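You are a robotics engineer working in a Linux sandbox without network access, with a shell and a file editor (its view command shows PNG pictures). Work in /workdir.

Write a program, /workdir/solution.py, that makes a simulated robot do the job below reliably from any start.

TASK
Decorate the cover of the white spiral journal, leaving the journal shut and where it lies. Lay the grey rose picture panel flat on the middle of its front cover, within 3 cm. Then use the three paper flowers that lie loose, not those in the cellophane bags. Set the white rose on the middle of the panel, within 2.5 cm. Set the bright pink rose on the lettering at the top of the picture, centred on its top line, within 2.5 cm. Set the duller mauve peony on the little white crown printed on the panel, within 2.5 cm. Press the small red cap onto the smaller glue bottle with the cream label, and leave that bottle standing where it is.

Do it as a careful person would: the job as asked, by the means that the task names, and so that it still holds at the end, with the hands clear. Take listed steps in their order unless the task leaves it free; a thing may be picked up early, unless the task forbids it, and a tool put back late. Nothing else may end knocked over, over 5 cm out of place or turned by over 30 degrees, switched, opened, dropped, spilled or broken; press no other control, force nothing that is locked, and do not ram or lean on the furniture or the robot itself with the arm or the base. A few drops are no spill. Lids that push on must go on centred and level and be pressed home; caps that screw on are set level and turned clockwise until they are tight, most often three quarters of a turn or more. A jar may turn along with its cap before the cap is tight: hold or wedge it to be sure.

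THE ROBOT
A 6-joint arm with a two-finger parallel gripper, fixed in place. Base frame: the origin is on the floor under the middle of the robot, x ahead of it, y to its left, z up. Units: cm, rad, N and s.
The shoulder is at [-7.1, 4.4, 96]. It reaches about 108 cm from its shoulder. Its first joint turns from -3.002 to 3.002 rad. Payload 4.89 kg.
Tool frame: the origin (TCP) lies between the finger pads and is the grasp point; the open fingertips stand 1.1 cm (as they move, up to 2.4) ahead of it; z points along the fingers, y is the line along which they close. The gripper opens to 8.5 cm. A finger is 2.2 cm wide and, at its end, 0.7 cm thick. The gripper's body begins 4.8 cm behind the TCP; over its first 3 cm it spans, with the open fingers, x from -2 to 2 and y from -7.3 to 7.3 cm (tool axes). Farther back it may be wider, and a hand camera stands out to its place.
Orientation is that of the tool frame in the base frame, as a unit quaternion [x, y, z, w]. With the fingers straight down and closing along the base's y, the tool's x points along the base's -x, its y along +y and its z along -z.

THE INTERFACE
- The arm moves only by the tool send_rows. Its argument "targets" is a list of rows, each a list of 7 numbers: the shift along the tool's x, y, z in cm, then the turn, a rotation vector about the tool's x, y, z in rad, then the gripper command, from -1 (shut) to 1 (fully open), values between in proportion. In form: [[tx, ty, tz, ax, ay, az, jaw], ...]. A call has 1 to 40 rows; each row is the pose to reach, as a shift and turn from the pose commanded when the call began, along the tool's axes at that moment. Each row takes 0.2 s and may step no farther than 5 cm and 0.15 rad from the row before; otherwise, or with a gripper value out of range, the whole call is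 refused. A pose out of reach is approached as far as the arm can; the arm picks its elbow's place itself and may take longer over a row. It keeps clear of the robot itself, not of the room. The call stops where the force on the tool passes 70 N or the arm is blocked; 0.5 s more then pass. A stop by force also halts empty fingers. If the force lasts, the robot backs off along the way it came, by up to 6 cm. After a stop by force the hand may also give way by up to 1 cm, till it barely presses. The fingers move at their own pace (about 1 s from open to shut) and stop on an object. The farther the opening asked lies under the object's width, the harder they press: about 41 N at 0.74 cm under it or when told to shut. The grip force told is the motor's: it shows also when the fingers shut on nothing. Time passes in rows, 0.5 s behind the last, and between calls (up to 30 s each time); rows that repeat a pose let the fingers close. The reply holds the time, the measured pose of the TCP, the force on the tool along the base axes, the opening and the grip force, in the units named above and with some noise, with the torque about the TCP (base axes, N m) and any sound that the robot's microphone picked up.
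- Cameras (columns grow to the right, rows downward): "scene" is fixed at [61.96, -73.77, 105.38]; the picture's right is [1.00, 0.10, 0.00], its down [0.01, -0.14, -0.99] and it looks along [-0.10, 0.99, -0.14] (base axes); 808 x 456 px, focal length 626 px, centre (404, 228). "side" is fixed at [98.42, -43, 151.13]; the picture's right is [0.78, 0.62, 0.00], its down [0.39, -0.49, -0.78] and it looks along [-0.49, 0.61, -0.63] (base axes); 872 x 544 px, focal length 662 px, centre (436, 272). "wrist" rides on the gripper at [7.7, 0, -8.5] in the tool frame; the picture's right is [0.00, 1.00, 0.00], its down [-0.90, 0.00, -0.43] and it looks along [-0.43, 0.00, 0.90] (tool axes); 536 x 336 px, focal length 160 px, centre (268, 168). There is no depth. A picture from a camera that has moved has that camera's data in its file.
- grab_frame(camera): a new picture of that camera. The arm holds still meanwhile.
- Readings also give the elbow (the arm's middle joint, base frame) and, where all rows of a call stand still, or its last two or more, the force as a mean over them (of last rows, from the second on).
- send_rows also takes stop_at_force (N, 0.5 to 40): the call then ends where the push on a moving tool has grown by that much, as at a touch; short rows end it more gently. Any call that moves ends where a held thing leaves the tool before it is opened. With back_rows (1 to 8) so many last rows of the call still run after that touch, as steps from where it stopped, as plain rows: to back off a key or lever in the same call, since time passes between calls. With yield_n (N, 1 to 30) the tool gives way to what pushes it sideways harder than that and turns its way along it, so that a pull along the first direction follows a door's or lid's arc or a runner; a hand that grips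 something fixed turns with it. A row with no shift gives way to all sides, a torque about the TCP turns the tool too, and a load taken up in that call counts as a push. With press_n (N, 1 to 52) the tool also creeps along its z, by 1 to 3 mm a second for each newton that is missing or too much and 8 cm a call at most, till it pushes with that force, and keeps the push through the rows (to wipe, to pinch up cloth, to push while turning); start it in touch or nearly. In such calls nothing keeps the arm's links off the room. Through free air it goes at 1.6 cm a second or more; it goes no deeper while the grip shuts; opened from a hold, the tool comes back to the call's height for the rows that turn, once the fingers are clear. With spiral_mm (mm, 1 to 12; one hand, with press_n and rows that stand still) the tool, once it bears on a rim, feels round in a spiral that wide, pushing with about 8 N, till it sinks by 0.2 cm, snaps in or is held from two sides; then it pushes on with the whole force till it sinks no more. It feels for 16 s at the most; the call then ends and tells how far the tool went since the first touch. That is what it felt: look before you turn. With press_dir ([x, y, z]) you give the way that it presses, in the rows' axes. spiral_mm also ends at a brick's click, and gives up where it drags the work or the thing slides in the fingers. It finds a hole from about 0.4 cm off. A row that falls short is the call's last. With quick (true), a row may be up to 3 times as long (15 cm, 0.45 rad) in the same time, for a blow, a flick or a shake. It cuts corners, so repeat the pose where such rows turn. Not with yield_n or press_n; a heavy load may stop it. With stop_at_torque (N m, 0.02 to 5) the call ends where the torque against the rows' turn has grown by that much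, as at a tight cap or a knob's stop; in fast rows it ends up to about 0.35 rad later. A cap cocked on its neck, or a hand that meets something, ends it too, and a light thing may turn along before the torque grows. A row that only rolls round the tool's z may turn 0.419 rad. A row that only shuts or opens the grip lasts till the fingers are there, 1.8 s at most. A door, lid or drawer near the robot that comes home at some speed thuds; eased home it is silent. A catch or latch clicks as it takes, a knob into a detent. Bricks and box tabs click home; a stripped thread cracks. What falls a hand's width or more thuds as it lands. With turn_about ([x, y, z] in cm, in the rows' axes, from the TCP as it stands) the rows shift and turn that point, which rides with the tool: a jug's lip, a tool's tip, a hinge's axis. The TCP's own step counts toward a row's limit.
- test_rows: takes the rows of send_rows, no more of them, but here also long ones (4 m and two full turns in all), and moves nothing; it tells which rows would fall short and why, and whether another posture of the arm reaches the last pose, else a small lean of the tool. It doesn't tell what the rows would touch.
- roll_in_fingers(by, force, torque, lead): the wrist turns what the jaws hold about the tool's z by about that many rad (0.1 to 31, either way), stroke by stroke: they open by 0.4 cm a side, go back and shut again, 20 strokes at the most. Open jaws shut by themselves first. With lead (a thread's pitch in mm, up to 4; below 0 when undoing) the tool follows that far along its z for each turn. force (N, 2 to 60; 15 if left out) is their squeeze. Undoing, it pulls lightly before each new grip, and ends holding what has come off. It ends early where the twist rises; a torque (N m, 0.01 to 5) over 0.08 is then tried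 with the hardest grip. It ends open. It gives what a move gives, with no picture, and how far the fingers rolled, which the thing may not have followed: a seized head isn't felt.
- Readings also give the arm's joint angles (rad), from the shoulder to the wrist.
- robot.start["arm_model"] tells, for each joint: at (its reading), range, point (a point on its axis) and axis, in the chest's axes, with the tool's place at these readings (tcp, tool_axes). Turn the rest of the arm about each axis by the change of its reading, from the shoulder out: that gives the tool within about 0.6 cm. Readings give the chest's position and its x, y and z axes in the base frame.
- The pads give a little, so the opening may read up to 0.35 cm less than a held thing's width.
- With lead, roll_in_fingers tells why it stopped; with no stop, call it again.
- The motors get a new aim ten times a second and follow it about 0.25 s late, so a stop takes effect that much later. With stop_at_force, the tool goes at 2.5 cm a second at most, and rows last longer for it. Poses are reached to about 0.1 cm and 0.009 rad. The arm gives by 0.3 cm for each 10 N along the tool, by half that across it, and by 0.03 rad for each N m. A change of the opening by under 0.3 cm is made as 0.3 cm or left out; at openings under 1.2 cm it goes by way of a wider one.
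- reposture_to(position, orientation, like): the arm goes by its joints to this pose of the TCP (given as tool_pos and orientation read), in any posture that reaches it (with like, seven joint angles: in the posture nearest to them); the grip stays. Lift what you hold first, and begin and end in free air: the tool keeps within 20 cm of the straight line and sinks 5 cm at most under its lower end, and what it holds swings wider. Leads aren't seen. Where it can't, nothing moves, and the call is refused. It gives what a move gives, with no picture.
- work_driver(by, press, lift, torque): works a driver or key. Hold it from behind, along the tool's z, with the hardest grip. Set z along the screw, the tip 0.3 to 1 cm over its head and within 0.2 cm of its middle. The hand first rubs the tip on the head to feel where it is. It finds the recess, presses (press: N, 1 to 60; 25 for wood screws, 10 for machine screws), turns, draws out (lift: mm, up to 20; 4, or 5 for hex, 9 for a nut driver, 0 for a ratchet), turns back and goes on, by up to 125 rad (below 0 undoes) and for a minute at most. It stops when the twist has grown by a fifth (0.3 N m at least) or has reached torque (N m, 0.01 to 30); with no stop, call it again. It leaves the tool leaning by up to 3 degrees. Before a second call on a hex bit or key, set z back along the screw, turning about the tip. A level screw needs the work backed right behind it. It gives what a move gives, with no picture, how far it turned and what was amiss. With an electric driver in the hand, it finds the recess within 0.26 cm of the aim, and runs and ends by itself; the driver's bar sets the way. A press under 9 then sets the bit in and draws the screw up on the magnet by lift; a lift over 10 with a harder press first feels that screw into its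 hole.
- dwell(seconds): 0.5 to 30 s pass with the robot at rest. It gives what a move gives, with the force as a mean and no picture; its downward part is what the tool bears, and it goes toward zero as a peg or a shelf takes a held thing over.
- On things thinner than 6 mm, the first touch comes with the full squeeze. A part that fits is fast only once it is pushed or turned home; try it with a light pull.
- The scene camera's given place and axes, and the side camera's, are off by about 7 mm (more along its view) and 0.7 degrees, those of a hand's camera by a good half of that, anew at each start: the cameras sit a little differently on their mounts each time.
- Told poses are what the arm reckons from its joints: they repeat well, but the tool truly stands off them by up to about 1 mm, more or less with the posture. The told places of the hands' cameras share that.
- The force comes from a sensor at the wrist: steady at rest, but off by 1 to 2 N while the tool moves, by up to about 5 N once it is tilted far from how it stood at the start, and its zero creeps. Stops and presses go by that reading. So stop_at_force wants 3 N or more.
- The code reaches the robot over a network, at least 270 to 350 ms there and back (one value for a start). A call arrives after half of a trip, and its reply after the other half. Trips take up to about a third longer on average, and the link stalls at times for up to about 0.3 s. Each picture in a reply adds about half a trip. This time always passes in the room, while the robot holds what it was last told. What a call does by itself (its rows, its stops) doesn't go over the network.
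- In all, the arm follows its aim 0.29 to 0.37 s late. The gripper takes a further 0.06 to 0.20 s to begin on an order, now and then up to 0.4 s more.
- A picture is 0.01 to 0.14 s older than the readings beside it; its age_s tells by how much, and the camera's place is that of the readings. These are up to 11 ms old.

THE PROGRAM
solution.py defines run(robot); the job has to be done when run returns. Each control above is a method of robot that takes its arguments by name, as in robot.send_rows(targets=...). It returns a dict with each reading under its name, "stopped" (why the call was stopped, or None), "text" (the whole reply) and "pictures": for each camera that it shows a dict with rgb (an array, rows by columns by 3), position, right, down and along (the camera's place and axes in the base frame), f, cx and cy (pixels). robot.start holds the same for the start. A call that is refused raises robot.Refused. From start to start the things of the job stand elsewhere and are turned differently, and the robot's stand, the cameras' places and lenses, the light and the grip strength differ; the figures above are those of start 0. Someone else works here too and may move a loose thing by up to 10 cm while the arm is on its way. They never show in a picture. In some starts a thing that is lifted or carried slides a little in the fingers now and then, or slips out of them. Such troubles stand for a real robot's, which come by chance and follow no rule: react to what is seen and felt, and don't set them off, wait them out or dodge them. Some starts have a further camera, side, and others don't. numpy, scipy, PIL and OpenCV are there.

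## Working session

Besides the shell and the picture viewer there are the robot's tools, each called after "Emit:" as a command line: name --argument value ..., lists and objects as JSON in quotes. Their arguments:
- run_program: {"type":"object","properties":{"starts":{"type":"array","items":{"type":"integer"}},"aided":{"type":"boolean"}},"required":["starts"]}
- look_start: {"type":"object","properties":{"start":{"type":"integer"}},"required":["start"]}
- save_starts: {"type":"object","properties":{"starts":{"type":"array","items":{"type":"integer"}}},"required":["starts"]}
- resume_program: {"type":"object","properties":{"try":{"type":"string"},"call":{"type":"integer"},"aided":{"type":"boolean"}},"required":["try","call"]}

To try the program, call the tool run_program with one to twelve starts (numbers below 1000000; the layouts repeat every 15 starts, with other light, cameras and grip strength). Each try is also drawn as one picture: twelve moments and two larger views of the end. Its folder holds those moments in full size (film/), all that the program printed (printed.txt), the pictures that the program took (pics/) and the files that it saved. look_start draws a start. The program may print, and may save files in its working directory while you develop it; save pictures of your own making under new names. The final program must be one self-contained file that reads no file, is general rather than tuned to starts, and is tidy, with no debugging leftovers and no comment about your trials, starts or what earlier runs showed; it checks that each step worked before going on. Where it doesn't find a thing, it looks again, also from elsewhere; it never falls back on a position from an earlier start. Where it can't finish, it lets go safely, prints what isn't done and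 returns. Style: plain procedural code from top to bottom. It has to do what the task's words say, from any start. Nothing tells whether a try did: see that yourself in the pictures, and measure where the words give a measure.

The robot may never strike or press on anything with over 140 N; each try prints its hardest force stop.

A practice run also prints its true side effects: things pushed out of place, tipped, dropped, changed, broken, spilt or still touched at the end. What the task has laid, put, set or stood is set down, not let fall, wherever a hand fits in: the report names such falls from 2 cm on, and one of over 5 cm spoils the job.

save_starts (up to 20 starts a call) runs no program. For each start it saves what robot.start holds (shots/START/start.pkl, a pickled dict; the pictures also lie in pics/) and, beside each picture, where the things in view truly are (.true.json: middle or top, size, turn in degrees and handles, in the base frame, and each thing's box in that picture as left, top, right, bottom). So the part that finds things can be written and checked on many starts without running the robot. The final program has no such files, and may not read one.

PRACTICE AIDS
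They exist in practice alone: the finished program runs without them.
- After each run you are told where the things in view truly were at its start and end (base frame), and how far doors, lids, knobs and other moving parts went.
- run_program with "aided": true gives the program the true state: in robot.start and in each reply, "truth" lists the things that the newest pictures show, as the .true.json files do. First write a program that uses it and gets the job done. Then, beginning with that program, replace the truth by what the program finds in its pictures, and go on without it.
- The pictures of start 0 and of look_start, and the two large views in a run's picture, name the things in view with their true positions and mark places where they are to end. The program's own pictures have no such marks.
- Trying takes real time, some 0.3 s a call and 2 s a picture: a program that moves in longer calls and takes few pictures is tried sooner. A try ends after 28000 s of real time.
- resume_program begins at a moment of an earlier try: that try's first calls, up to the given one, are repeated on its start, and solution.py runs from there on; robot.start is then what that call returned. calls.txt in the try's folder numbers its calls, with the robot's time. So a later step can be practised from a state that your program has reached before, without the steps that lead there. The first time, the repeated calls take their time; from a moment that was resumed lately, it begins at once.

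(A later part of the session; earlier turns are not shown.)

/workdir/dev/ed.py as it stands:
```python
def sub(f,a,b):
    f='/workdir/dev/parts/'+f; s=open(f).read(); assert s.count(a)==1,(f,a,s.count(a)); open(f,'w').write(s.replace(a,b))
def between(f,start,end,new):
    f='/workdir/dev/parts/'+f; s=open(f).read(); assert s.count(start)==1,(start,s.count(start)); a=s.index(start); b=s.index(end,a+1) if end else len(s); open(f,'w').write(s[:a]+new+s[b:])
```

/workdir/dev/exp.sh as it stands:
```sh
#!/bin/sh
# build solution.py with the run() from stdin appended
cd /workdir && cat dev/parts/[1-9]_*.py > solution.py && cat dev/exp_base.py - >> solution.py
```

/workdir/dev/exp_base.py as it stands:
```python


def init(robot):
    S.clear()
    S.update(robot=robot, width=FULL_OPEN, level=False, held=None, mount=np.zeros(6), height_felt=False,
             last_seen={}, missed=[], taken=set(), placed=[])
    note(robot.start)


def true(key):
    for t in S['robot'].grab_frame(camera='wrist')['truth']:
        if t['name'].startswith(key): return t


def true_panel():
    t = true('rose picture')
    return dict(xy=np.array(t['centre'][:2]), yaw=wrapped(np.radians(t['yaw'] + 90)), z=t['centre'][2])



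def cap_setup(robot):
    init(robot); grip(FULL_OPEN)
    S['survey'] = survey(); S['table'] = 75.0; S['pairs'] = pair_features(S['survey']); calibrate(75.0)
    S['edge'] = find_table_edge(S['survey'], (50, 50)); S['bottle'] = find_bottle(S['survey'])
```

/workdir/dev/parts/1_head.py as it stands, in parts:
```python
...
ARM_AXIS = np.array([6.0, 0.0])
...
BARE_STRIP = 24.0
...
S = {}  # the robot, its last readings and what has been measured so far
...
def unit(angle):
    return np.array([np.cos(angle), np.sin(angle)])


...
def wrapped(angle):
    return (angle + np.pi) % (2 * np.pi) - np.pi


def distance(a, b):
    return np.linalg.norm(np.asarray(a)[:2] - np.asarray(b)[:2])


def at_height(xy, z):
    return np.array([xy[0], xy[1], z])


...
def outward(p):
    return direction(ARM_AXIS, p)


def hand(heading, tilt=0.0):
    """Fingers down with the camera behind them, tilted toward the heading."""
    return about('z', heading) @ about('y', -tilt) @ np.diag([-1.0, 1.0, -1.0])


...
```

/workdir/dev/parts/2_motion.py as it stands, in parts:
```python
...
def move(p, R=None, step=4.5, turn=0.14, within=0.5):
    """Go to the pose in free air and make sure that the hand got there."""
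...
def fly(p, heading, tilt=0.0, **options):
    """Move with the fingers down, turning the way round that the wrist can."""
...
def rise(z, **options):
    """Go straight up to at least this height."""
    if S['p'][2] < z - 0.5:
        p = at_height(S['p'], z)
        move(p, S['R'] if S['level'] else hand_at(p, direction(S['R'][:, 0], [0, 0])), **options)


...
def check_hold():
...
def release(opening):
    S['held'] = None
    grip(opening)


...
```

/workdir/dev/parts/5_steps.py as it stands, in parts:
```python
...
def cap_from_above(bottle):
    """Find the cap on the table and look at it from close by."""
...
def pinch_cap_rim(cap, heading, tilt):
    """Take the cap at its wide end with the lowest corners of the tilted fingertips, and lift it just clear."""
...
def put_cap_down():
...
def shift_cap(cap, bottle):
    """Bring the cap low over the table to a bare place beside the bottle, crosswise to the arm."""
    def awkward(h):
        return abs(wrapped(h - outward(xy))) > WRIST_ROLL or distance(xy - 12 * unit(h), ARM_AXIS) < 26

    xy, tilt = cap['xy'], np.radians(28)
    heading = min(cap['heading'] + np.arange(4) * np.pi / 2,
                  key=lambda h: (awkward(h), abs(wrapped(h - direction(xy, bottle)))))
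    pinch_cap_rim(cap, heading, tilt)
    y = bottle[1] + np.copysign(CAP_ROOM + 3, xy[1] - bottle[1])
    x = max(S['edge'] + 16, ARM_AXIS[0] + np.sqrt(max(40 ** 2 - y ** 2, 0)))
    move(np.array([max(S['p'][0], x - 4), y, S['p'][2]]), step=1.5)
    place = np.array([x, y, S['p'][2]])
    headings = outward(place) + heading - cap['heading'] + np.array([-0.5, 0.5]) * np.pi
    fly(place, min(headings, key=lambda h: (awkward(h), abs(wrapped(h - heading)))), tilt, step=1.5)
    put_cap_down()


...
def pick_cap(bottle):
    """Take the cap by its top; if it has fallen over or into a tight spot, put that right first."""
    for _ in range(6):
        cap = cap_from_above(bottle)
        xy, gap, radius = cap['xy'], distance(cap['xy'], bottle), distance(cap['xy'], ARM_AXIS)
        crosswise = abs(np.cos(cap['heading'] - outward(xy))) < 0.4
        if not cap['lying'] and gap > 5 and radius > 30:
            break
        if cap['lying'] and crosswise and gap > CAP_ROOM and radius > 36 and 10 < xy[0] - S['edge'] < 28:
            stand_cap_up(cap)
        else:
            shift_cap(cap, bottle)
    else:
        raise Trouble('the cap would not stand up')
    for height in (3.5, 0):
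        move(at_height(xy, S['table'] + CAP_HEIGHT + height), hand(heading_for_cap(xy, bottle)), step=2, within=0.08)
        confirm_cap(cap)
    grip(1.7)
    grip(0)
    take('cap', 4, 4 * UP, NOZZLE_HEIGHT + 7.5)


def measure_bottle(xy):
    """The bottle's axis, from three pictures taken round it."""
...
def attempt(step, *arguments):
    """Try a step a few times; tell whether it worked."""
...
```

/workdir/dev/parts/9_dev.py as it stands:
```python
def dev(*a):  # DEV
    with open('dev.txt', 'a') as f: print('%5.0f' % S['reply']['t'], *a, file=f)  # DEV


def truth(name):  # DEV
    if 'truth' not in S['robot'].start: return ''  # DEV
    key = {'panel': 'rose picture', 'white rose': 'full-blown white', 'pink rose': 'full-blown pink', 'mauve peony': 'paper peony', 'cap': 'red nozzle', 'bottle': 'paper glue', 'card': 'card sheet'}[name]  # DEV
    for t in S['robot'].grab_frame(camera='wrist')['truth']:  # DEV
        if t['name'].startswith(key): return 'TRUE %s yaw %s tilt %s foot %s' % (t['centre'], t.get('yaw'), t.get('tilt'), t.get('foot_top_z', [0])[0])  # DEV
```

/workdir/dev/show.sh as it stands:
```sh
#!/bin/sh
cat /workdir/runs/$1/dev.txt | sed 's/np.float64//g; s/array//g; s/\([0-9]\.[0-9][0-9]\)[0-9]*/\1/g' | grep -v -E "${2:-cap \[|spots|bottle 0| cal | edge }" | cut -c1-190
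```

```bash
cd /workdir/dev; for R in $(ls ../runs | tail -4); do sh show.sh $R '^ *[0-9]+   cap \[| bottle [0a]|spots|cal | edge |hold' | sed "s/np.True_/T/; s/np.False_/F/; s/'xy'://; s/'z': ([0-9.]*),//; s/; the commanded.*//" | cut -c1-150; done
```

```text
   62  cap at { ([49.06, -5.16]),  'lying': F, 'heading': (1.00)} TRUE [49.0, -5.0, 76.4] yaw -90.0 tilt 0 foot 75.0
   95 == trial 0 bottle [37.5 -8.3] TRUE [56.0, -14.7, 75.4] yaw 94.0 tilt 96 foot 74.4
  111  cap at { ([ 55.77, -14.87 ]),  'lying': T, 'heading': (-3.10)} TRUE [56.0, -14.7, 75.4] yaw 94.0 tilt 96 foot 74.4
  143  set [ 44.32 -30.21  77.76] [0.3, 0.2, 2.4] 2.66 TRUE [44.6, -30.4, 75.4] yaw -35.0 tilt 96 foot 74.4
  149  left TRUE [44.6, -30.4, 75.4] yaw -35.0 tilt 96 foot 74.4
  164  cap at { ([ 44.76, -30.37]),  'lying': T, 'heading': (0.88)} TRUE [44.6, -30.4, 75.4] yaw -35.0 tilt 96 foot 74.4
  193  set [ 44.8  -30.34  77.48] [1.8, -1.4, 2.8] 2.37 TRUE [43.5, -31.9, 77.8] yaw -69.0 tilt 2 foot 76.4
  200  left TRUE [43.2, -34.7, 75.4] yaw 73.0 tilt 96 foot 74.7
  218  cap at { ([ 43.25, -34.64]),  'lying': T, 'heading': (1.25)} TRUE [43.2, -34.7, 75.4] yaw 73.0 tilt 96 foot 74.7
  248  set [ 44.25 -30.21  77.7 ] [-0.8, 0.6, 0.4] 2.66 TRUE [43.5, -30.9, 75.5] yaw 14.0 tilt 97 foot 74.7
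  255  left TRUE [43.7, -31.0, 75.4] yaw 47.0 tilt 96 foot 74.7
  273  cap at { ([ 43.95, -30.89]),  'lying': T, 'heading': (0.80)} TRUE [43.7, -31.0, 75.4] yaw 47.0 tilt 96 foot 74.7
  302  set [ 44.07 -30.85  77.48] [1.8, -1.4, 2.4] 2.37 TRUE [43.2, -32.1, 78.6] yaw -104.0 tilt 12 foot 77.0
  309  left TRUE [42.9, -32.3, 76.4] yaw -104.0 tilt 0 foot 75.0
  327  cap at { ([ 42.98, -32.41]),  'lying': F, 'heading': (3.09)} TRUE [42.9, -32.3, 76.4] yaw -104.0 tilt 0 foot 75.0
  339 == result True
  359 == trial 1 bottle [37.5 -8.3] TRUE [45.7, 3.8, 75.4] yaw -151.0 tilt 96 foot 74.4
  376  cap at { ([45.62,  3.82]),  'lying': T, 'heading': (2.17)} TRUE [45.7, 3.8, 75.4] yaw -151.0 tilt 96 foot 74.4
  404  set [45.73 13.77 77.74] [0.1, 0.2, 1.6] 2.66 TRUE [46.1, 12.5, 75.4] yaw -165.0 tilt 96 foot 74.4
  410  left TRUE [46.1, 12.5, 75.4] yaw -165.0 tilt 96 foot 74.4
  426  cap at { ([46.13, 12.62]),  'lying': T, 'heading': (1.87)} TRUE [46.1, 12.5, 75.4] yaw -165.0 tilt 96 foot 74.4
  456  set [46.18 12.79 77.49] [1.0, 0.0, 2.1] 2.37 TRUE [46.8, 10.8, 77.9] yaw -133.0 tilt 0 foot 76.5
  462  left TRUE [46.7, 10.8, 76.4] yaw -133.0 tilt 0 foot 75.0
  481  cap at { ([46.74, 10.73]),  'lying': F, 'heading': (-1.61)} TRUE [46.7, 10.8, 76.4] yaw -133.0 tilt 0 foot 75.0
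  491 == result True
  511 == trial 2 bottle [37.5 -8.3] TRUE [49.2, 5.0, 75.4] yaw -165.0 tilt 96 foot 74.4
  527  cap at { ([49.18,  4.97]),  'lying': T, 'heading': (1.87)} TRUE [49.2, 5.0, 75.4] yaw -165.0 tilt 96 foot 74.4
  556  set [45.74 13.74 77.75] [0.5, 0.6, 1.8] 2.66 TRUE [46.2, 12.6, 75.4] yaw -163.0 tilt 96 foot 74.4
  562  left TRUE [46.2, 12.6, 75.4] yaw -163.0 tilt 96 foot 74.4
  577  cap at { ([46.15, 12.69]),  'lying': T, 'heading': (1.90)} TRUE [46.2, 12.6, 75.4] yaw -163.0 tilt 96 foot 74.4
  606  set [46.13 12.79 77.47] [1.5, -0.4, 1.8] 2.38 TRUE [46.8, 10.8, 77.8] yaw -131.0 tilt 0 foot 76.3
  613  left TRUE [47.5, 8.9, 75.4] yaw -165.0 tilt 96 foot 74.4
  631  cap at { ([47.39,  8.97]),  'lying': T, 'heading': (1.88)} TRUE [47.5, 8.9, 75.4] yaw -165.0 tilt 96 foot 74.4
  660  set [47.37  9.14 77.49] [1.2, -0.6, 3.2] 2.37 TRUE [48.0, 7.2, 77.8] yaw -132.0 tilt 1 foot 76.4
  667  left TRUE [48.0, 7.1, 76.4] yaw -132.0 tilt 0 foot 75.0
  686  cap at { ([48.07,  6.97]),  'lying': F, 'heading': (-1.86)} TRUE [48.0, 7.1, 76.4] yaw -132.0 tilt 0 foot 75.0
  696 == result True
  698 STOP [48.1   6.97 88.83] 0.0 33.1 stopped in row 7: the held thing left the tool
  700    LOST cap [48.1   6.97 88.83] 0.0 33.9 TRUE [48.0, 6.9, 76.4] yaw -141.0 tilt 0 foot 75.0
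  700 setup trouble the cap is not in the fingers
  700 == trial 3 bottle [37.5 -8.3] TRUE [48.0, 6.9, 76.4] yaw -141.0 tilt 0 foot 75.0
  720  cap at { ([48.08 ,  6.79]),  'lying': F, 'heading': (-1.73)} TRUE [48.0, 6.9, 76.4] yaw -141.0 tilt 0 foot 75.0
  729 == result True
  756  capped None TRUE [48.0, 6.8, 76.4] yaw -141.0 tilt 0 foot 75.0 TRUE [37.5, -8.1, 80.6] yaw 132.0 tilt 0 foot 75.0
  786  cap at { ([48.08,  6.70]),  'lying': F, 'heading': (-1.67)} TRUE [48.0, 6.8, 76.4] yaw -141.0 tilt 0 foot 75.0
  811  cap touch [37.5  -8.23 87.07] [0.1, 0.2, -0.2] True TRUE [37.4, -8.2, 85.8] yaw -165.0 tilt 0 foot 84.3
  812  cap press [37.52 -8.27 87.04] [-0.7, 0.7, 6.4] 1.05 False
  825  capped { ([37.41, -8.37]),  'lying': F, 'heading': (-2.44)} TRUE [37.3, -8.2, 85.7] yaw -165.0 tilt 0 foot 84.2 TRUE [37.3, -8.2, 80.6] yaw 132
   63  cap at { ([48.93, -4.99]),  'lying': F, 'heading': (-2.56)} TRUE [49.0, -5.0, 76.4] yaw -90.0 tilt 0 foot 75.0
   92 == trial 0 bottle [31. 13.] TRUE [49.1, 5.8, 75.4] yaw -12.0 tilt 96 foot 74.7
  108  cap at { ([48.69,  5.90]),  'lying': T, 'heading': (2.92)} TRUE [49.1, 5.8, 75.4] yaw -12.0 tilt 96 foot 74.7
  140  set [47.04 -9.02 77.62] [0.8, 0.1, -0.9] 2.66 TRUE [47.2, -9.0, 75.4] yaw -83.0 tilt 96 foot 74.7
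  146  left TRUE [47.2, -9.0, 75.4] yaw -103.0 tilt 96 foot 74.7
  162  cap at { ([47.18, -8.81 ]),  'lying': T, 'heading': (1.31)} TRUE [47.2, -9.0, 75.4] yaw -103.0 tilt 96 foot 74.7
  192  set [47.1  -8.69 77.38] [-0.1, 0.4, 0.7] 2.38 TRUE [46.7, -10.7, 77.9] yaw 75.0 tilt 3 foot 76.5
  198  left TRUE [46.7, -10.6, 76.4] yaw 69.0 tilt 0 foot 75.0
  217  cap at { ([ 46.60, -10.65]),  'lying': F, 'heading': (-2.85)} TRUE [46.7, -10.6, 76.4] yaw 69.0 tilt 0 foot 75.0
  229 == result True
  250 == trial 1 bottle [31. 13.] TRUE [39.2, 19.0, 75.4] yaw -75.0 tilt 96 foot 74.7
  268  cap at { ([39.09, 19.21]),  'lying': T, 'heading': (1.85)} TRUE [39.2, 19.0, 75.4] yaw -75.0 tilt 96 foot 74.7
  298  set [44.1  34.97 77.66] [0.5, 0.9, -0.1] 2.66 TRUE [45.0, 34.0, 75.4] yaw -49.0 tilt 96 foot 74.7
  305  left TRUE [45.0, 34.0, 75.4] yaw -49.0 tilt 96 foot 74.7
  321  cap at { ([44.72 , 34.19]),  'lying': T, 'heading': (2.25)} TRUE [45.0, 34.0, 75.4] yaw -49.0 tilt 96 foot 74.7
  351  set [44.65 34.29 77.36] [1.3, 0.9, -2.0] 2.38 TRUE [46.0, 32.8, 78.1] yaw 129.0 tilt 3 foot 76.6
  358  left TRUE [46.1, 32.8, 76.4] yaw 134.0 tilt 0 foot 75.0
  377  cap at { ([46.10, 32.79]),  'lying': F, 'heading': (-1.74)} TRUE [46.1, 32.8, 76.4] yaw 134.0 tilt 0 foot 75.0
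  387 == result True
  406 == trial 2 bottle [31. 13.] TRUE [43.1, 26.1, 75.4] yaw 82.0 tilt 96 foot 74.4
  422  cap at { ([42.70, 26.17]),  'lying': T, 'heading': (2.90)} TRUE [43.1, 26.1, 75.4] yaw 82.0 tilt 96 foot 74.4
  458  set [44.12 34.96 77.66] [0.2, 0.1, 1.2] 2.66 TRUE [44.3, 35.0, 75.4] yaw -133.0 tilt 96 foot 74.4
  464  left TRUE [44.3, 35.0, 75.4] yaw -133.0 tilt 96 foot 74.4
  480  cap at { ([44.43, 34.92]),  'lying': T, 'heading': (-0.79)} TRUE [44.3, 35.0, 75.4] yaw -133.0 tilt 96 foot 74.4
  510  set [44.59 34.82 77.37] [-0.7, 0.2, 2.6] 2.37 TRUE [43.2, 36.3, 78.0] yaw -166.0 tilt 1 foot 76.6
  517  left TRUE [43.1, 36.1, 76.4] yaw -170.0 tilt 0 foot 75.0
  534  cap at { ([43.06, 36.05]),  'lying': F, 'heading': (-1.58)} TRUE [43.1, 36.1, 76.4] yaw -170.0 tilt 0 foot 75.0
  546 == result True
  567 == trial 3 bottle [31. 13.] TRUE [35.9, 26.2, 75.4] yaw -120.0 tilt 96 foot 74.4
  588  cap at { ([36.21, 25.94]),  'lying': T, 'heading': (-0.61)} TRUE [35.9, 26.2, 75.4] yaw -120.0 tilt 96 foot 74.4
  618  set [44.1  34.96 77.64] [-0.3, 0.4, -0.1] 2.66 TRUE [43.2, 35.9, 75.4] yaw -133.0 tilt 96 foot 74.4
  625  left TRUE [43.2, 35.9, 75.4] yaw -132.0 tilt 96 foot 74.4
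  641  cap at { ([43.43 , 35.63]),  'lying': T, 'heading': (-0.76)} TRUE [43.2, 35.9, 75.4] yaw -132.0 tilt 96 foot 74.4
  672  set [43.57 35.47 77.37] [-0.8, 0.4, 2.9] 2.37 TRUE [42.1, 36.9, 78.0] yaw -164.0 tilt 2 foot 76.6
  679  left TRUE [42.1, 37.0, 76.4] yaw -175.0 tilt 0 foot 75.0
  696  cap at { ([42.09, 37.04]),  'lying': F, 'heading': (-1.46)} TRUE [42.1, 37.0, 76.4] yaw -175.0 tilt 0 foot 75.0
  706 == result True
  734  capped None TRUE [42.0, 37.0, 76.4] yaw -164.0 tilt 0 foot 75.0 TRUE [31.0, 13.0, 80.6] yaw -178.0 tilt 0 foot 75.0
  765  cap at { ([42.00, 37.00]),  'lying': F, 'heading': (-1.67)} TRUE [42.0, 37.0, 76.4] yaw -164.0 tilt 0 foot 75.0
  792  cap touch [30.96 12.97 87.06] [-0.3, 0.7, -0.2] True TRUE [31.0, 13.0, 85.7] yaw 177.0 tilt 0 foot 84.3
  793  cap press [31.   12.99 87.02] [-1.6, 0.7, 7.2] 1.02 False
  807  capped { ([30.96, 13.00]),  'lying': F, 'heading': (-1.23)} TRUE [31.0, 13.0, 85.7] yaw 177.0 tilt 0 foot 84.2 TRUE [31.0, 13.0, 80.6] yaw -178
   66  cap at { ([ 4.90e+01, -2.04e-04]),  'lying': F, 'heading': (-2.62)} TRUE [49.0, 0.0, 76.4] yaw -90.0 tilt 0 foot 75.0
   98 == trial 0 bottle [40.9 17.5] TRUE [52.5, 25.3, 75.4] yaw -96.0 tilt 96 foot 74.7
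  117  cap at { ([52.63, 25.48]),  'lying': T, 'heading': (1.48)} TRUE [52.5, 25.3, 75.4] yaw -96.0 tilt 96 foot 74.7
  146  set [44.18 39.44 77.67] [0.0, 0.0, 0.6] 2.66 TRUE [45.2, 38.4, 75.4] yaw -46.0 tilt 96 foot 74.7
  153  left TRUE [45.2, 38.4, 75.4] yaw -46.0 tilt 96 foot 74.7
  169  cap at { ([44.99, 38.64]),  'lying': T, 'heading': (2.32)} TRUE [45.2, 38.4, 75.4] yaw -46.0 tilt 96 foot 74.7
  199  set [44.85 38.72 77.36] [-0.1, 0.3, 1.3] 2.37 TRUE [46.2, 37.3, 78.1] yaw 134.0 tilt 1 foot 76.6
  206  left TRUE [46.3, 37.3, 76.4] yaw 134.0 tilt 0 foot 75.0
  225  cap at { ([46.31, 37.33]),  'lying': F, 'heading': (-1.56)} TRUE [46.3, 37.3, 76.4] yaw 134.0 tilt 0 foot 75.0
  237 == result True
  256 == trial 1 bottle [40.9 17.5] TRUE [41.1, 34.7, 75.4] yaw -79.0 tilt 96 foot 74.4
  271  cap at { ([40.72, 34.71 ]),  'lying': T, 'heading': (-3.01)} TRUE [41.1, 34.7, 75.4] yaw -79.0 tilt 96 foot 74.4
  304  set [44.22 39.5  77.67] [-0.6, -0.1, 1.9] 2.66 TRUE [44.4, 39.7, 75.4] yaw 49.0 tilt 96 foot 74.4
  310  left TRUE [44.4, 39.7, 75.4] yaw 50.0 tilt 96 foot 74.4
  326  cap at { ([44.66, 39.56]),  'lying': T, 'heading': (-0.75)} TRUE [44.4, 39.7, 75.4] yaw 50.0 tilt 96 foot 74.4
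  357  set [44.82 39.51 77.36] [-0.4, 0.2, 1.3] 2.36 TRUE [43.3, 40.9, 78.1] yaw 17.0 tilt 2 foot 76.6
  364  left TRUE [43.2, 41.0, 76.4] yaw -1.0 tilt 0 foot 75.0
  380  cap at { ([43.22, 40.99]),  'lying': F, 'heading': (-1.42)} TRUE [43.2, 41.0, 76.4] yaw -1.0 tilt 0 foot 75.0
  393 == result True
  406 STOP [57.7  22.3  80.51] 0.6 0.1 stopped in row 8: the held thing left the tool
  407    LOST cap [57.69 22.28 80.52] 0.0 23.2 TRUE [57.7, 22.4, 76.7] yaw 27.0 tilt 6 foot 75.2
  407 setup trouble the cap is not in the fingers
  407 == trial 2 bottle [40.9 17.5] TRUE [57.7, 22.4, 76.7] yaw 27.0 tilt 6 foot 75.2
  426  cap at { ([57.59, 22.36]),  'lying': F, 'heading': (-2.00)} TRUE [57.7, 22.4, 76.7] yaw 27.0 tilt 6 foot 75.2
  438 == result True
  458 == trial 3 bottle [40.9 17.5] TRUE [40.1, -1.0, 75.4] yaw 112.0 tilt 96 foot 74.7
  473  cap at { ([40.01, -0.90]),  'lying': T, 'heading': (1.95)} TRUE [40.1, -1.0, 75.4] yaw 112.0 tilt 96 foot 74.7
  504  set [47.75 -4.57 77.64] [-0.7, -0.7, 2.0] 2.66 TRUE [47.7, -5.6, 75.4] yaw 85.0 tilt 96 foot 74.7
  511  left TRUE [47.7, -5.6, 75.4] yaw 84.0 tilt 96 foot 74.7
  530  cap at { ([47.69, -5.34]),  'lying': T, 'heading': (1.42)} TRUE [47.7, -5.6, 75.4] yaw 84.0 tilt 96 foot 74.7
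  561  set [47.75 -5.26 77.38] [-0.2, 0.8, 0.1] 2.37 TRUE [47.5, -7.3, 78.0] yaw -96.0 tilt 4 foot 76.5
  568  left TRUE [46.5, -9.2, 75.4] yaw 42.0 tilt 96 foot 74.7
  586  cap at { ([46.84, -8.97]),  'lying': T, 'heading': (0.72)} TRUE [46.5, -9.2, 75.4] yaw 42.0 tilt 96 foot 74.7
  615  set [47.78 -4.49 77.65] [-1.0, -0.5, 2.5] 2.66 TRUE [47.6, -5.7, 75.4] yaw 83.0 tilt 96 foot 74.7
  622  left TRUE [47.6, -5.7, 75.4] yaw 83.0 tilt 96 foot 74.7
  641  cap at { ([47.68, -5.47]),  'lying': T, 'heading': (1.44)} TRUE [47.6, -5.7, 75.4] yaw 83.0 tilt 96 foot 74.7
  671  set [47.58 -5.33 77.4 ] [-1.0, 0.9, 0.4] 2.38 TRUE [47.3, -7.4, 78.0] yaw -96.0 tilt 0 foot 76.5
  678  left TRUE [47.7, -5.1, 75.4] yaw 78.0 tilt 96 foot 74.7
  696  cap at { ([47.64 , -5.31]),  'lying': T, 'heading': (-1.77)} TRUE [47.7, -5.1, 75.4] yaw 78.0 tilt 96 foot 74.7
  726  set [47.63 -5.44 77.34] [-0.8, -0.5, 3.0] 2.37 TRUE [48.1, -3.4, 77.9] yaw -101.0 tilt 1 foot 76.5
  733  left TRUE [48.2, -3.4, 76.4] yaw -97.0 tilt 0 foot 75.0
  750  cap at { ([48.19 , -3.44]),  'lying': F, 'heading': (-2.50)} TRUE [48.2, -3.4, 76.4] yaw -97.0 tilt 0 foot 75.0
  760 == result True
  787  capped None TRUE [48.1, -3.5, 76.4] yaw -95.0 tilt 0 foot 75.0 TRUE [40.9, 17.5, 80.6] yaw 85.0 tilt 0 foot 75.0
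  819  cap at { ([48.10, -3.47]),  'lying': F, 'heading': (-2.79)} TRUE [48.1, -3.5, 76.4] yaw -95.0 tilt 0 foot 75.0
  846  cap touch [40.94 17.5  86.99] [-0.4, 0.3, -0.5] True TRUE [40.9, 17.5, 85.7] yaw -63.0 tilt 0 foot 84.3
  848  cap press [40.97 17.47 86.97] [-1.2, -1.2, 7.1] 1.07 False
  861  capped { ([40.97, 17.46]),  'lying': F, 'heading': (-1.77)} TRUE [41.0, 17.5, 85.7] yaw -63.0 tilt 0 foot 84.2 TRUE [41.0, 17.5, 80.6] yaw 85.0
   67  cap at { ([43.99, -4.97]),  'lying': F, 'heading': (-2.56)} TRUE [44.0, -5.0, 76.4] yaw -90.0 tilt 0 foot 75.0
   98 == trial 0 bottle [ 30.9 -14.9] TRUE [42.9, -22.1, 75.4] yaw 94.0 tilt 96 foot 74.7
  115  cap at { ([ 42.92, -21.91]),  'lying': T, 'heading': (1.66)} TRUE [42.9, -22.1, 75.4] yaw 94.0 tilt 96 foot 74.7
  154  set [ 39.07 -36.85  77.68] [-1.2, -0.7, 1.7] 2.66 TRUE [38.2, -37.6, 75.4] yaw 41.0 tilt 96 foot 74.7
  161  left TRUE [38.3, -37.6, 75.4] yaw 42.0 tilt 96 foot 74.7
  181  cap at { ([ 38.47, -37.43]),  'lying': T, 'heading': (0.69)} TRUE [38.3, -37.6, 75.4] yaw 42.0 tilt 96 foot 74.7
  212  set [ 38.56 -37.31  77.39] [1.6, 0.1, 1.1] 2.37 TRUE [37.1, -38.7, 78.0] yaw -129.0 tilt 5 foot 76.5
  220  left TRUE [36.9, -38.3, 76.4] yaw -115.0 tilt 0 foot 75.0
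  239  cap at { ([ 36.91, -38.26]),  'lying': F, 'heading': (3.01)} TRUE [36.9, -38.3, 76.4] yaw -115.0 tilt 0 foot 75.0
  250 == result True
  271 == trial 1 bottle [ 30.9 -14.9] TRUE [41.9, -20.9, 75.4] yaw -75.0 tilt 96 foot 74.4
  290  cap at { ([ 41.67 , -21.01]),  'lying': T, 'heading': (-2.80)} TRUE [41.9, -20.9, 75.4] yaw -75.0 tilt 96 foot 74.4
  326 STOP [ 39.32 -36.8   78.38] 0.84 0.1 stopped in row 9: the held thing left the tool
  337    LOST cap [ 39.33 -36.79  78.36] 0.51 0.1 TRUE [38.1, -37.5, 75.4] yaw 144.0 tilt 96 foot 74.4
  337 TROUBLE the cap is not in the fingers
  364  cap at { ([ 38.12, -37.44]),  'lying': T, 'heading': (0.96)} TRUE [38.0, -37.6, 75.4] yaw 144.0 tilt 96 foot 74.4
  396  set [ 38.21 -37.34  77.41] [1.2, 0.0, 1.1] 2.37 TRUE [37.1, -39.0, 78.0] yaw 176.0 tilt 2 foot 76.5
  403  left TRUE [37.1, -38.9, 76.4] yaw 177.0 tilt 0 foot 75.0
  423  cap at { ([ 37.00, -38.85]),  'lying': F, 'heading': (3.11)} TRUE [37.1, -38.9, 76.4] yaw 177.0 tilt 0 foot 75.0
  433 == result True
  455 == trial 2 bottle [ 30.9 -14.9] TRUE [40.2, -26.1, 75.4] yaw -80.0 tilt 96 foot 74.4
  472  cap at { ([ 40.41, -26.05]),  'lying': T, 'heading': (0.25)} TRUE [40.2, -26.1, 75.4] yaw -80.0 tilt 96 foot 74.4
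  505  set [ 39.14 -36.82  77.69] [-1.8, -0.3, 1.6] 2.66 TRUE [39.2, -36.9, 75.4] yaw 128.0 tilt 96 foot 74.4
  512  left TRUE [39.1, -37.0, 75.4] yaw 129.0 tilt 96 foot 74.4
  528  cap at { ([ 38.97, -37.17]),  'lying': T, 'heading': (-2.36)} TRUE [39.1, -37.0, 75.4] yaw 129.0 tilt 96 foot 74.4
  560  set [ 38.84 -37.22  77.38] [-1.8, -0.1, 2.6] 2.37 TRUE [40.2, -36.1, 78.0] yaw 137.0 tilt 11 foot 76.4
  566  left TRUE [38.4, -38.2, 75.4] yaw 154.0 tilt 96 foot 74.4
  583  cap at { ([ 38.55, -38.02]),  'lying': T, 'heading': (1.02)} TRUE [38.4, -38.2, 75.4] yaw 154.0 tilt 96 foot 74.4
  615  set [ 38.61 -37.92  77.39] [0.5, 0.1, 1.5] 2.38 TRUE [37.6, -39.7, 78.0] yaw 120.0 tilt 2 foot 76.6
  622  left TRUE [37.4, -39.8, 76.4] yaw 149.0 tilt 0 foot 75.0
  643  cap at { ([ 37.38, -39.79]),  'lying': F, 'heading': (2.65)} TRUE [37.4, -39.8, 76.4] yaw 149.0 tilt 0 foot 75.0
  653 == result True
  676 == trial 3 bottle [ 30.9 -14.9] TRUE [40.6, -0.4, 75.4] yaw 47.0 tilt 96 foot 74.4
  692  cap at { ([40.35, -0.20]),  'lying': T, 'heading': (2.31)} TRUE [40.6, -0.4, 75.4] yaw 47.0 tilt 96 foot 74.4
  718 STOP [46.42  7.1  78.37] 0.97 0.0 stopped in row 4: the held thing left the tool
  729    LOST cap [46.42  7.09 78.36] 0.47 0.1 TRUE [48.3, 9.9, 75.4] yaw -103.0 tilt 96 foot 74.4
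  729 TROUBLE the cap is not in the fingers
  759  cap at { ([47.98,  9.96]),  'lying': T, 'heading': (2.96)} TRUE [48.3, 9.9, 75.4] yaw -103.0 tilt 96 foot 74.4
  792  set [47.36  7.11 77.61] [-2.1, -0.8, 2.9] 2.66 TRUE [47.6, 7.2, 75.5] yaw 6.0 tilt 97 foot 74.5
  798  left TRUE [47.5, 7.1, 75.4] yaw 6.0 tilt 96 foot 74.4
  814  cap at { ([47.46,  6.93]),  'lying': T, 'heading': (-1.38)} TRUE [47.5, 7.1, 75.4] yaw 6.0 tilt 96 foot 74.4
  844  set [47.43  7.18 77.68] [-1.2, 0.0, 2.0] 2.66 TRUE [47.3, 8.2, 75.4] yaw 5.0 tilt 96 foot 74.4
  852  left TRUE [47.3, 8.2, 75.4] yaw 5.0 tilt 96 foot 74.4
  868  cap at { ([47.26,  8.04]),  'lying': T, 'heading': (-1.41)} TRUE [47.3, 8.2, 75.4] yaw 5.0 tilt 96 foot 74.4
  897  set [47.38  7.1  77.69] [-1.2, -0.1, 2.1] 2.66 TRUE [47.2, 8.1, 75.4] yaw 4.0 tilt 96 foot 74.4
  904  left TRUE [47.2, 8.1, 75.4] yaw 4.0 tilt 96 foot 74.4
  920  cap at { ([47.22 ,  7.97]),  'lying': T, 'heading': (-1.42)} TRUE [47.2, 8.1, 75.4] yaw 4.0 tilt 96 foot 74.4
  950  set [47.48  7.22 77.68] [-1.0, 0.4, 2.0] 2.66 TRUE [47.4, 8.3, 75.5] yaw -1.0 tilt 97 foot 74.4
  957  left TRUE [47.4, 8.3, 75.4] yaw 0.0 tilt 96 foot 74.4
  974  cap at { ([47.33,  8.10]),  'lying': T, 'heading': (-1.48)} TRUE [47.4, 8.3, 75.4] yaw 0.0 tilt 96 foot 74.4
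 1006  set [47.33  7.15 77.69] [-1.5, -0.2, 2.0] 2.66 TRUE [47.2, 8.3, 75.5] yaw 5.0 tilt 95 foot 74.4
 1013  left TRUE [47.2, 8.2, 75.4] yaw 4.0 tilt 96 foot 74.4
 1029  cap at { ([47.16,  8.06]),  'lying': T, 'heading': (-1.39)} TRUE [47.2, 8.2, 75.4] yaw 4.0 tilt 96 foot 74.4
 1059  set [47.45  7.16 77.68] [-0.9, -0.1, 2.4] 2.66 TRUE [47.3, 8.3, 75.4] yaw 4.0 tilt 96 foot 74.4
 1066  left TRUE [47.2, 8.3, 75.4] yaw 4.0 tilt 96 foot 74.4
 1066 TROUBLE the cap would not stand up
 1082  cap at { ([47.22,  8.09]),  'lying': T, 'heading': (-1.41)} TRUE [47.2, 8.3, 75.4] yaw 4.0 tilt 96 foot 74.4
 1112  set [47.41  7.08 77.68] [-1.2, -0.7, 2.4] 2.66 TRUE [47.2, 8.2, 75.5] yaw 4.0 tilt 96 foot 74.4
 1119  left TRUE [47.2, 8.2, 75.4] yaw 4.0 tilt 96 foot 74.4
 1136  cap at { ([47.22,  8.03]),  'lying': T, 'heading': (-1.40)} TRUE [47.2, 8.2, 75.4] yaw 4.0 tilt 96 foot 74.4
 1165  set [47.44  7.21 77.68] [-1.3, 0.2, 2.1] 2.66 TRUE [47.3, 8.3, 75.4] yaw 4.0 tilt 96 foot 74.4
 1172  left TRUE [47.2, 8.2, 75.4] yaw 4.0 tilt 96 foot 74.4
 1189  cap at { ([47.20,  8.03]),  'lying': T, 'heading': (-1.40)} TRUE [47.2, 8.2, 75.4] yaw 4.0 tilt 96 foot 74.4
 1220  set [47.42  7.16 77.69] [-1.2, 0.1, 2.1] 2.66 TRUE [47.3, 8.1, 75.4] yaw 4.0 tilt 96 foot 74.4
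 1228  left TRUE [47.3, 8.1, 75.4] yaw 4.0 tilt 96 foot 74.4
 1244  cap at { ([47.26,  7.92]),  'lying': T, 'heading': (-1.39)} TRUE [47.3, 8.1, 75.4] yaw 4.0 tilt 96 foot 74.4
 1274  set [47.45  7.14 77.67] [-1.5, 0.0, 1.9] 2.66 TRUE [47.3, 8.2, 75.4] yaw 4.0 tilt 96 foot 74.4
 1281  left TRUE [47.3, 8.1, 75.4] yaw 4.0 tilt 96 foot 74.4
 1297  cap at { ([47.25,  7.96]),  'lying': T, 'heading': (-1.40)} TRUE [47.3, 8.1, 75.4] yaw 4.0 tilt 96 foot 74.4
 1327  set [47.37  7.17 77.67] [-1.2, 0.0, 2.5] 2.66 TRUE [47.2, 8.2, 75.4] yaw 5.0 tilt 96 foot 74.4
 1334  left TRUE [47.2, 8.2, 75.4] yaw 5.0 tilt 96 foot 74.4
 1350  cap at { ([47.22,  8.01]),  'lying': T, 'heading': (-1.38)} TRUE [47.2, 8.2, 75.4] yaw 5.0 tilt 96 foot 74.4
 1380  set [47.41  7.18 77.68] [-1.2, 0.0, 2.5] 2.66 TRUE [47.2, 8.3, 75.5] yaw 5.0 tilt 96 foot 74.4
 1387  left TRUE [47.2, 8.3, 75.4] yaw 4.0 tilt 96 foot 74.4
 1387 TROUBLE the cap would not stand up
 1403  cap at { ([47.22,  8.10]),  'lying': T, 'heading': (-1.41)} TRUE [47.2, 8.3, 75.4] yaw 4.0 tilt 96 foot 74.4
 1434  set [47.39  7.09 77.69] [-1.6, -0.3, 3.0] 2.66 TRUE [47.2, 8.2, 75.4] yaw 6.0 tilt 96 foot 74.4
 1441  left TRUE [47.2, 8.1, 75.4] yaw 6.0 tilt 96 foot 74.4
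 1457  cap at { ([47.21,  7.97]),  'lying': T, 'heading': (-1.39)} TRUE [47.2, 8.1, 75.4] yaw 6.0 tilt 96 foot 74.4
 1487  set [47.44  7.09 77.69] [-1.5, -0.4, 2.0] 2.66 TRUE [47.2, 8.2, 75.4] yaw 6.0 tilt 96 foot 74.4
 1494  left TRUE [47.2, 8.2, 75.4] yaw 6.0 tilt 96 foot 74.4
 1511  cap at { ([47.25,  7.98]),  'lying': T, 'heading': (-1.39)} TRUE [47.2, 8.2, 75.4] yaw 6.0 tilt 96 foot 74.4
 1541  set [47.44  7.12 77.69] [-1.5, -0.1, 2.3] 2.66 TRUE [47.3, 8.2, 75.4] yaw 5.0 tilt 96 foot 74.4
 1548  left TRUE [47.3, 8.1, 75.4] yaw 5.0 tilt 96 foot 74.4
 1565  cap at { ([47.24,  7.96]),  'lying': T, 'heading': (-1.39)} TRUE [47.3, 8.1, 75.4] yaw 5.0 tilt 96 foot 74.4
 1595  set [47.42  7.09 77.67] [-1.6, 0.2, 1.9] 2.66 TRUE [47.3, 8.2, 75.5] yaw 5.0 tilt 96 foot 74.4
 1602  left TRUE [47.3, 8.1, 75.4] yaw 5.0 tilt 96 foot 74.4
 1618  cap at { ([47.26,  7.98]),  'lying': T, 'heading': (-1.41)} TRUE [47.3, 8.1, 75.4] yaw 5.0 tilt 96 foot 74.4
 1648  set [47.37  7.19 77.68] [-1.3, 0.3, 2.4] 2.66 TRUE [47.2, 8.2, 75.4] yaw 5.0 tilt 96 foot 74.4
 1655  left TRUE [47.2, 8.2, 75.4] yaw 5.0 tilt 96 foot 74.4
 1671  cap at { ([47.18,  8.02 ]),  'lying': T, 'heading': (-1.39)} TRUE [47.2, 8.2, 75.4] yaw 5.0 tilt 96 foot 74.4
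 1700  set [47.43  7.19 77.68] [-1.1, 0.0, 2.0] 2.66 TRUE [47.3, 8.3, 75.4] yaw 4.0 tilt 96 foot 74.4
 1708  left TRUE [47.2, 8.3, 75.4] yaw 4.0 tilt 96 foot 74.4
 1708 TROUBLE the cap would not stand up
 1724  cap at { ([47.20,  8.09]),  'lying': T, 'heading': (-1.40)} TRUE [47.2, 8.3, 75.4] yaw 4.0 tilt 96 foot 74.4
 1754  set [47.43  7.21 77.68] [-1.0, 0.1, 2.1] 2.66 TRUE [47.3, 8.3, 75.4] yaw 5.0 tilt 96 foot 74.4
 1762  left TRUE [47.3, 8.3, 75.4] yaw 5.0 tilt 96 foot 74.4
 1778  cap at { ([47.26,  8.09]),  'lying': T, 'heading': (-1.41)} TRUE [47.3, 8.3, 75.4] yaw 5.0 tilt 96 foot 74.4
 1808  set [47.39  7.1  77.68] [-1.3, 0.2, 1.9] 2.66 TRUE [47.2, 8.1, 75.5] yaw 4.0 tilt 96 foot 74.4
 1815  left TRUE [47.2, 8.1, 75.4] yaw 4.0 tilt 96 foot 74.4
 1831  cap at { ([47.24,  7.97]),  'lying': T, 'heading': (-1.40)} TRUE [47.2, 8.1, 75.4] yaw 4.0 tilt 96 foot 74.4
 1861  set [47.44  7.18 77.68] [-0.8, 0.1, 2.4] 2.66 TRUE [47.3, 8.3, 75.5] yaw 5.0 tilt 96 foot 74.4
 1868  left TRUE [47.3, 8.2, 75.4] yaw 5.0 tilt 96 foot 74.4
 1885  cap at { ([47.31,  8.03]),  'lying': T, 'heading': (-1.39)} TRUE [47.3, 8.2, 75.4] yaw 5.0 tilt 96 foot 74.4
 1915  set [47.38  7.14 77.67] [-1.4, 0.5, 2.4] 2.66 TRUE [47.2, 8.2, 75.4] yaw 4.0 tilt 96 foot 74.4
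 1922  left TRUE [47.2, 8.2, 75.4] yaw 4.0 tilt 96 foot 74.4
 1938  cap at { ([47.19,  8.02]),  'lying': T, 'heading': (-1.39)} TRUE [47.2, 8.2, 75.4] yaw 4.0 tilt 96 foot 74.4
 1969  set [47.34  7.17 77.68] [-0.8, -0.3, 2.6] 2.67 TRUE [47.2, 8.3, 75.4] yaw 4.0 tilt 96 foot 74.4
 1976  left TRUE [47.2, 8.2, 75.4] yaw 4.0 tilt 96 foot 74.4
 1992  cap at { ([47.18,  8.08]),  'lying': T, 'heading': (-1.40)} TRUE [47.2, 8.2, 75.4] yaw 4.0 tilt 96 foot 74.4
 2023  set [47.38  7.16 77.67] [-1.2, -0.1, 2.4] 2.66 TRUE [47.3, 8.2, 75.5] yaw 1.0 tilt 97 foot 74.4
 2030  left TRUE [47.3, 8.2, 75.4] yaw 3.0 tilt 96 foot 74.4
 2030 TROUBLE the cap would not stand up
 2046  cap at { ([47.24,  8.00]),  'lying': T, 'heading': (-1.44)} TRUE [47.3, 8.2, 75.4] yaw 3.0 tilt 96 foot 74.4
 2076  set [47.41  7.21 77.69] [-0.9, -0.3, 2.8] 2.66 TRUE [47.2, 8.3, 75.4] yaw 5.0 tilt 96 foot 74.4
 2084  left TRUE [47.2, 8.2, 75.4] yaw 5.0 tilt 96 foot 74.4
 2100  cap at { ([47.22,  8.09]),  'lying': T, 'heading': (-1.41)} TRUE [47.2, 8.2, 75.4] yaw 5.0 tilt 96 foot 74.4
 2130  set [47.39  7.09 77.68] [-1.2, 0.1, 2.2] 2.66 TRUE [47.2, 8.1, 75.4] yaw 5.0 tilt 96 foot 74.4
 2137  left TRUE [47.2, 8.1, 75.4] yaw 5.0 tilt 96 foot 74.4
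 2153  cap at { ([47.21,  7.98]),  'lying': T, 'heading': (-1.39)} TRUE [47.2, 8.1, 75.4] yaw 5.0 tilt 96 foot 74.4
 2183  set [47.4   7.21 77.68] [-1.3, -0.4, 2.6] 2.66 TRUE [47.2, 8.2, 75.4] yaw 5.0 tilt 96 foot 74.4
 2190  left TRUE [47.2, 8.2, 75.4] yaw 5.0 tilt 96 foot 74.4
 2207  cap at { ([47.22,  8.06]),  'lying': T, 'heading': (-1.40)} TRUE [47.2, 8.2, 75.4] yaw 5.0 tilt 96 foot 74.4
 2237  set [47.39  7.2  77.67] [-1.1, -0.2, 2.0] 2.66 TRUE [47.2, 8.2, 75.4] yaw 6.0 tilt 96 foot 74.4
 2244  left TRUE [47.2, 8.2, 75.4] yaw 6.0 tilt 96 foot 74.4
 2260  cap at { ([47.19,  8.04 ]),  'lying': T, 'heading': (-1.37)} TRUE [47.2, 8.2, 75.4] yaw 6.0 tilt 96 foot 74.4
 2290  set [47.38  7.1  77.7 ] [-1.3, 0.4, 2.5] 2.66 TRUE [47.3, 8.1, 75.4] yaw 3.0 tilt 96 foot 74.4
 2297  left TRUE [47.3, 8.1, 75.4] yaw 3.0 tilt 96 foot 74.4
 2313  cap at { ([47.23,  7.96]),  'lying': T, 'heading': (-1.41)} TRUE [47.3, 8.1, 75.4] yaw 3.0 tilt 96 foot 74.4
 2344  set [47.39  7.1  77.66] [-1.2, 0.3, 2.2] 2.66 TRUE [47.2, 8.1, 75.4] yaw 5.0 tilt 96 foot 74.4
 2351  left TRUE [47.2, 8.1, 75.4] yaw 5.0 tilt 96 foot 74.4
 2351 TROUBLE the cap would not stand up
 2367  cap at { ([47.25,  7.91]),  'lying': T, 'heading': (-1.42)} TRUE [47.2, 8.1, 75.4] yaw 5.0 tilt 96 foot 74.4
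 2398  set [47.45  7.18 77.69] [-1.0, -0.4, 2.4] 2.66 TRUE [47.2, 8.2, 75.4] yaw 7.0 tilt 96 foot 74.4
 2405  left TRUE [47.2, 8.2, 75.4] yaw 7.0 tilt 96 foot 74.4
 2421  cap at { ([47.19,  8.03]),  'lying': T, 'heading': (-1.36)} TRUE [47.2, 8.2, 75.4] yaw 7.0 tilt 96 foot 74.4
 2452  set [47.35  7.19 77.68] [-1.3, 0.6, 2.1] 2.66 TRUE [47.2, 8.3, 75.4] yaw 5.0 tilt 96 foot 74.4
 2459  left TRUE [47.2, 8.2, 75.4] yaw 5.0 tilt 96 foot 74.4
 2475  cap at { ([47.17 ,  8.08]),  'lying': T, 'heading': (-1.39)} TRUE [47.2, 8.2, 75.4] yaw 5.0 tilt 96 foot 74.4
 2506  set [47.44  7.14 77.67] [-1.1, 0.0, 2.3] 2.66 TRUE [47.2, 8.2, 75.4] yaw 6.0 tilt 96 foot 74.4
 2513  left TRUE [47.2, 8.1, 75.4] yaw 6.0 tilt 96 foot 74.4
 2529  cap at { ([47.23,  7.99]),  'lying': T, 'heading': (-1.38)} TRUE [47.2, 8.1, 75.4] yaw 6.0 tilt 96 foot 74.4
 2560  set [47.35  7.04 77.68] [-1.3, 0.2, 2.1] 2.66 TRUE [47.2, 8.0, 75.4] yaw 4.0 tilt 96 foot 74.4
 2567  left TRUE [47.2, 8.0, 75.4] yaw 4.0 tilt 96 foot 74.4
 2583  cap at { ([47.19,  7.85]),  'lying': T, 'heading': (-1.44)} TRUE [47.2, 8.0, 75.4] yaw 4.0 tilt 96 foot 74.4
 2614  set [47.42  7.17 77.68] [-1.2, 0.1, 2.2] 2.66 TRUE [47.2, 8.2, 75.4] yaw 5.0 tilt 96 foot 74.4
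 2621  left TRUE [47.2, 8.2, 75.4] yaw 5.0 tilt 96 foot 74.4
 2637  cap at { ([47.25,  8.03]),  'lying': T, 'heading': (-1.40)} TRUE [47.2, 8.2, 75.4] yaw 5.0 tilt 96 foot 74.4
 2667  set [47.47  7.16 77.67] [-1.0, -0.2, 1.4] 2.66 TRUE [47.3, 8.2, 75.4] yaw 5.0 tilt 96 foot 74.4
 2674  left TRUE [47.3, 8.1, 75.4] yaw 5.0 tilt 96 foot 74.4
 2674 TROUBLE the cap would not stand up
 2674 == result False
```

```bash
cd /workdir/dev; python3 - <<'E'
from ed import *
sub('5_steps.py', "np.sqrt(max(42 ** 2 - y ** 2, 0))", "np.sqrt(max(40 ** 2 - y ** 2, 0))")
sub('5_steps.py', "radius > 37 and 10 < xy[0] - S['edge'] < BARE_STRIP:", "radius > 36 and 10 < xy[0] - S['edge'] < 28:")
E
cat > exp_cap2.py <<'E'
def run(robot):
    cap_setup(robot)
    rng = np.random.default_rng(int(abs(robot.start['tool_pos'][0] * 100)))
    bottle = measure_bottle(S['bottle'])
    ok = attempt(pick_cap, bottle)
    for trial in range(3):
        if not ok: break
        for _ in range(10000):
            if trial < 2:
                a = rng.uniform(-np.pi, np.pi); xy = bottle + rng.uniform(3.0, 6) * unit(a); h = a + np.pi
                good = abs(wrapped(h - outward(xy))) < 2.4 and distance(xy - 12 * unit(h), ARM_AXIS) > 27 and xy[0] > S['edge'] + 4
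            else:
                xy = np.array([S['edge'] + rng.uniform(4, 8), rng.uniform(-15, 15)]); h = outward(xy) + rng.choice([-2.3, 2.3])
                good = distance(xy, bottle) > 12 and distance(xy - 10 * unit(h), bottle) > 9 and distance(xy, ARM_AXIS) > 24
            if good: break
        else: continue
        try:
            # lay the cap down in the open, pinch it and bring it to the awkward place
            free = np.array([S['edge'] + 21, bottle[1] + np.copysign(20, xy[1] - bottle[1])])
            hf = outward(free) + rng.uniform(-1.6, 1.6)
            rise(94, step=2); check_hold()
            fly(at_height(free, 94), hf, step=2); check_hold()
            move(at_height(free, 79), hand(hf), step=2); check_hold()
            move(at_height(free, 78.4), hand(hf, -0.75))
            release(4); move(S['p'] - 6 * S['R'][:, 2]); S['last_seen']['cap'] = free
            cap = cap_from_above(bottle)
            hs = [k for k in cap['heading'] + np.arange(4) * np.pi / 2 if abs(wrapped(k - outward(free))) < 2.2 and distance(free - 12 * unit(k), ARM_AXIS) > 28 and distance(free - 12 * unit(k), bottle) > 12]
            pinch_cap_rim(cap, hs[rng.integers(len(hs))], 0.49)
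            z = S['p'][2]; rise(94, step=2) if False else None
            move(at_height(S['p'], 92), step=2); fly(at_height(xy, 92), h, 0.49, step=2); move(at_height(xy, z), step=2)
            put_cap_down(); S['last_seen']['cap'] = xy
        except Trouble as t:
            dev('== setup trouble', t)
        dev('== trial', trial, 'bottle', bottle.round(1), truth('cap'))
        ok = attempt(pick_cap, bottle)
        dev('== result', ok, truth('bottle'))
    attempt(withdraw)
E
sh exp.sh < exp_cap2.py; python3 -c "import sys; sys.path.insert(0,'/workdir'); import solution"
```

```text
(no output)
```

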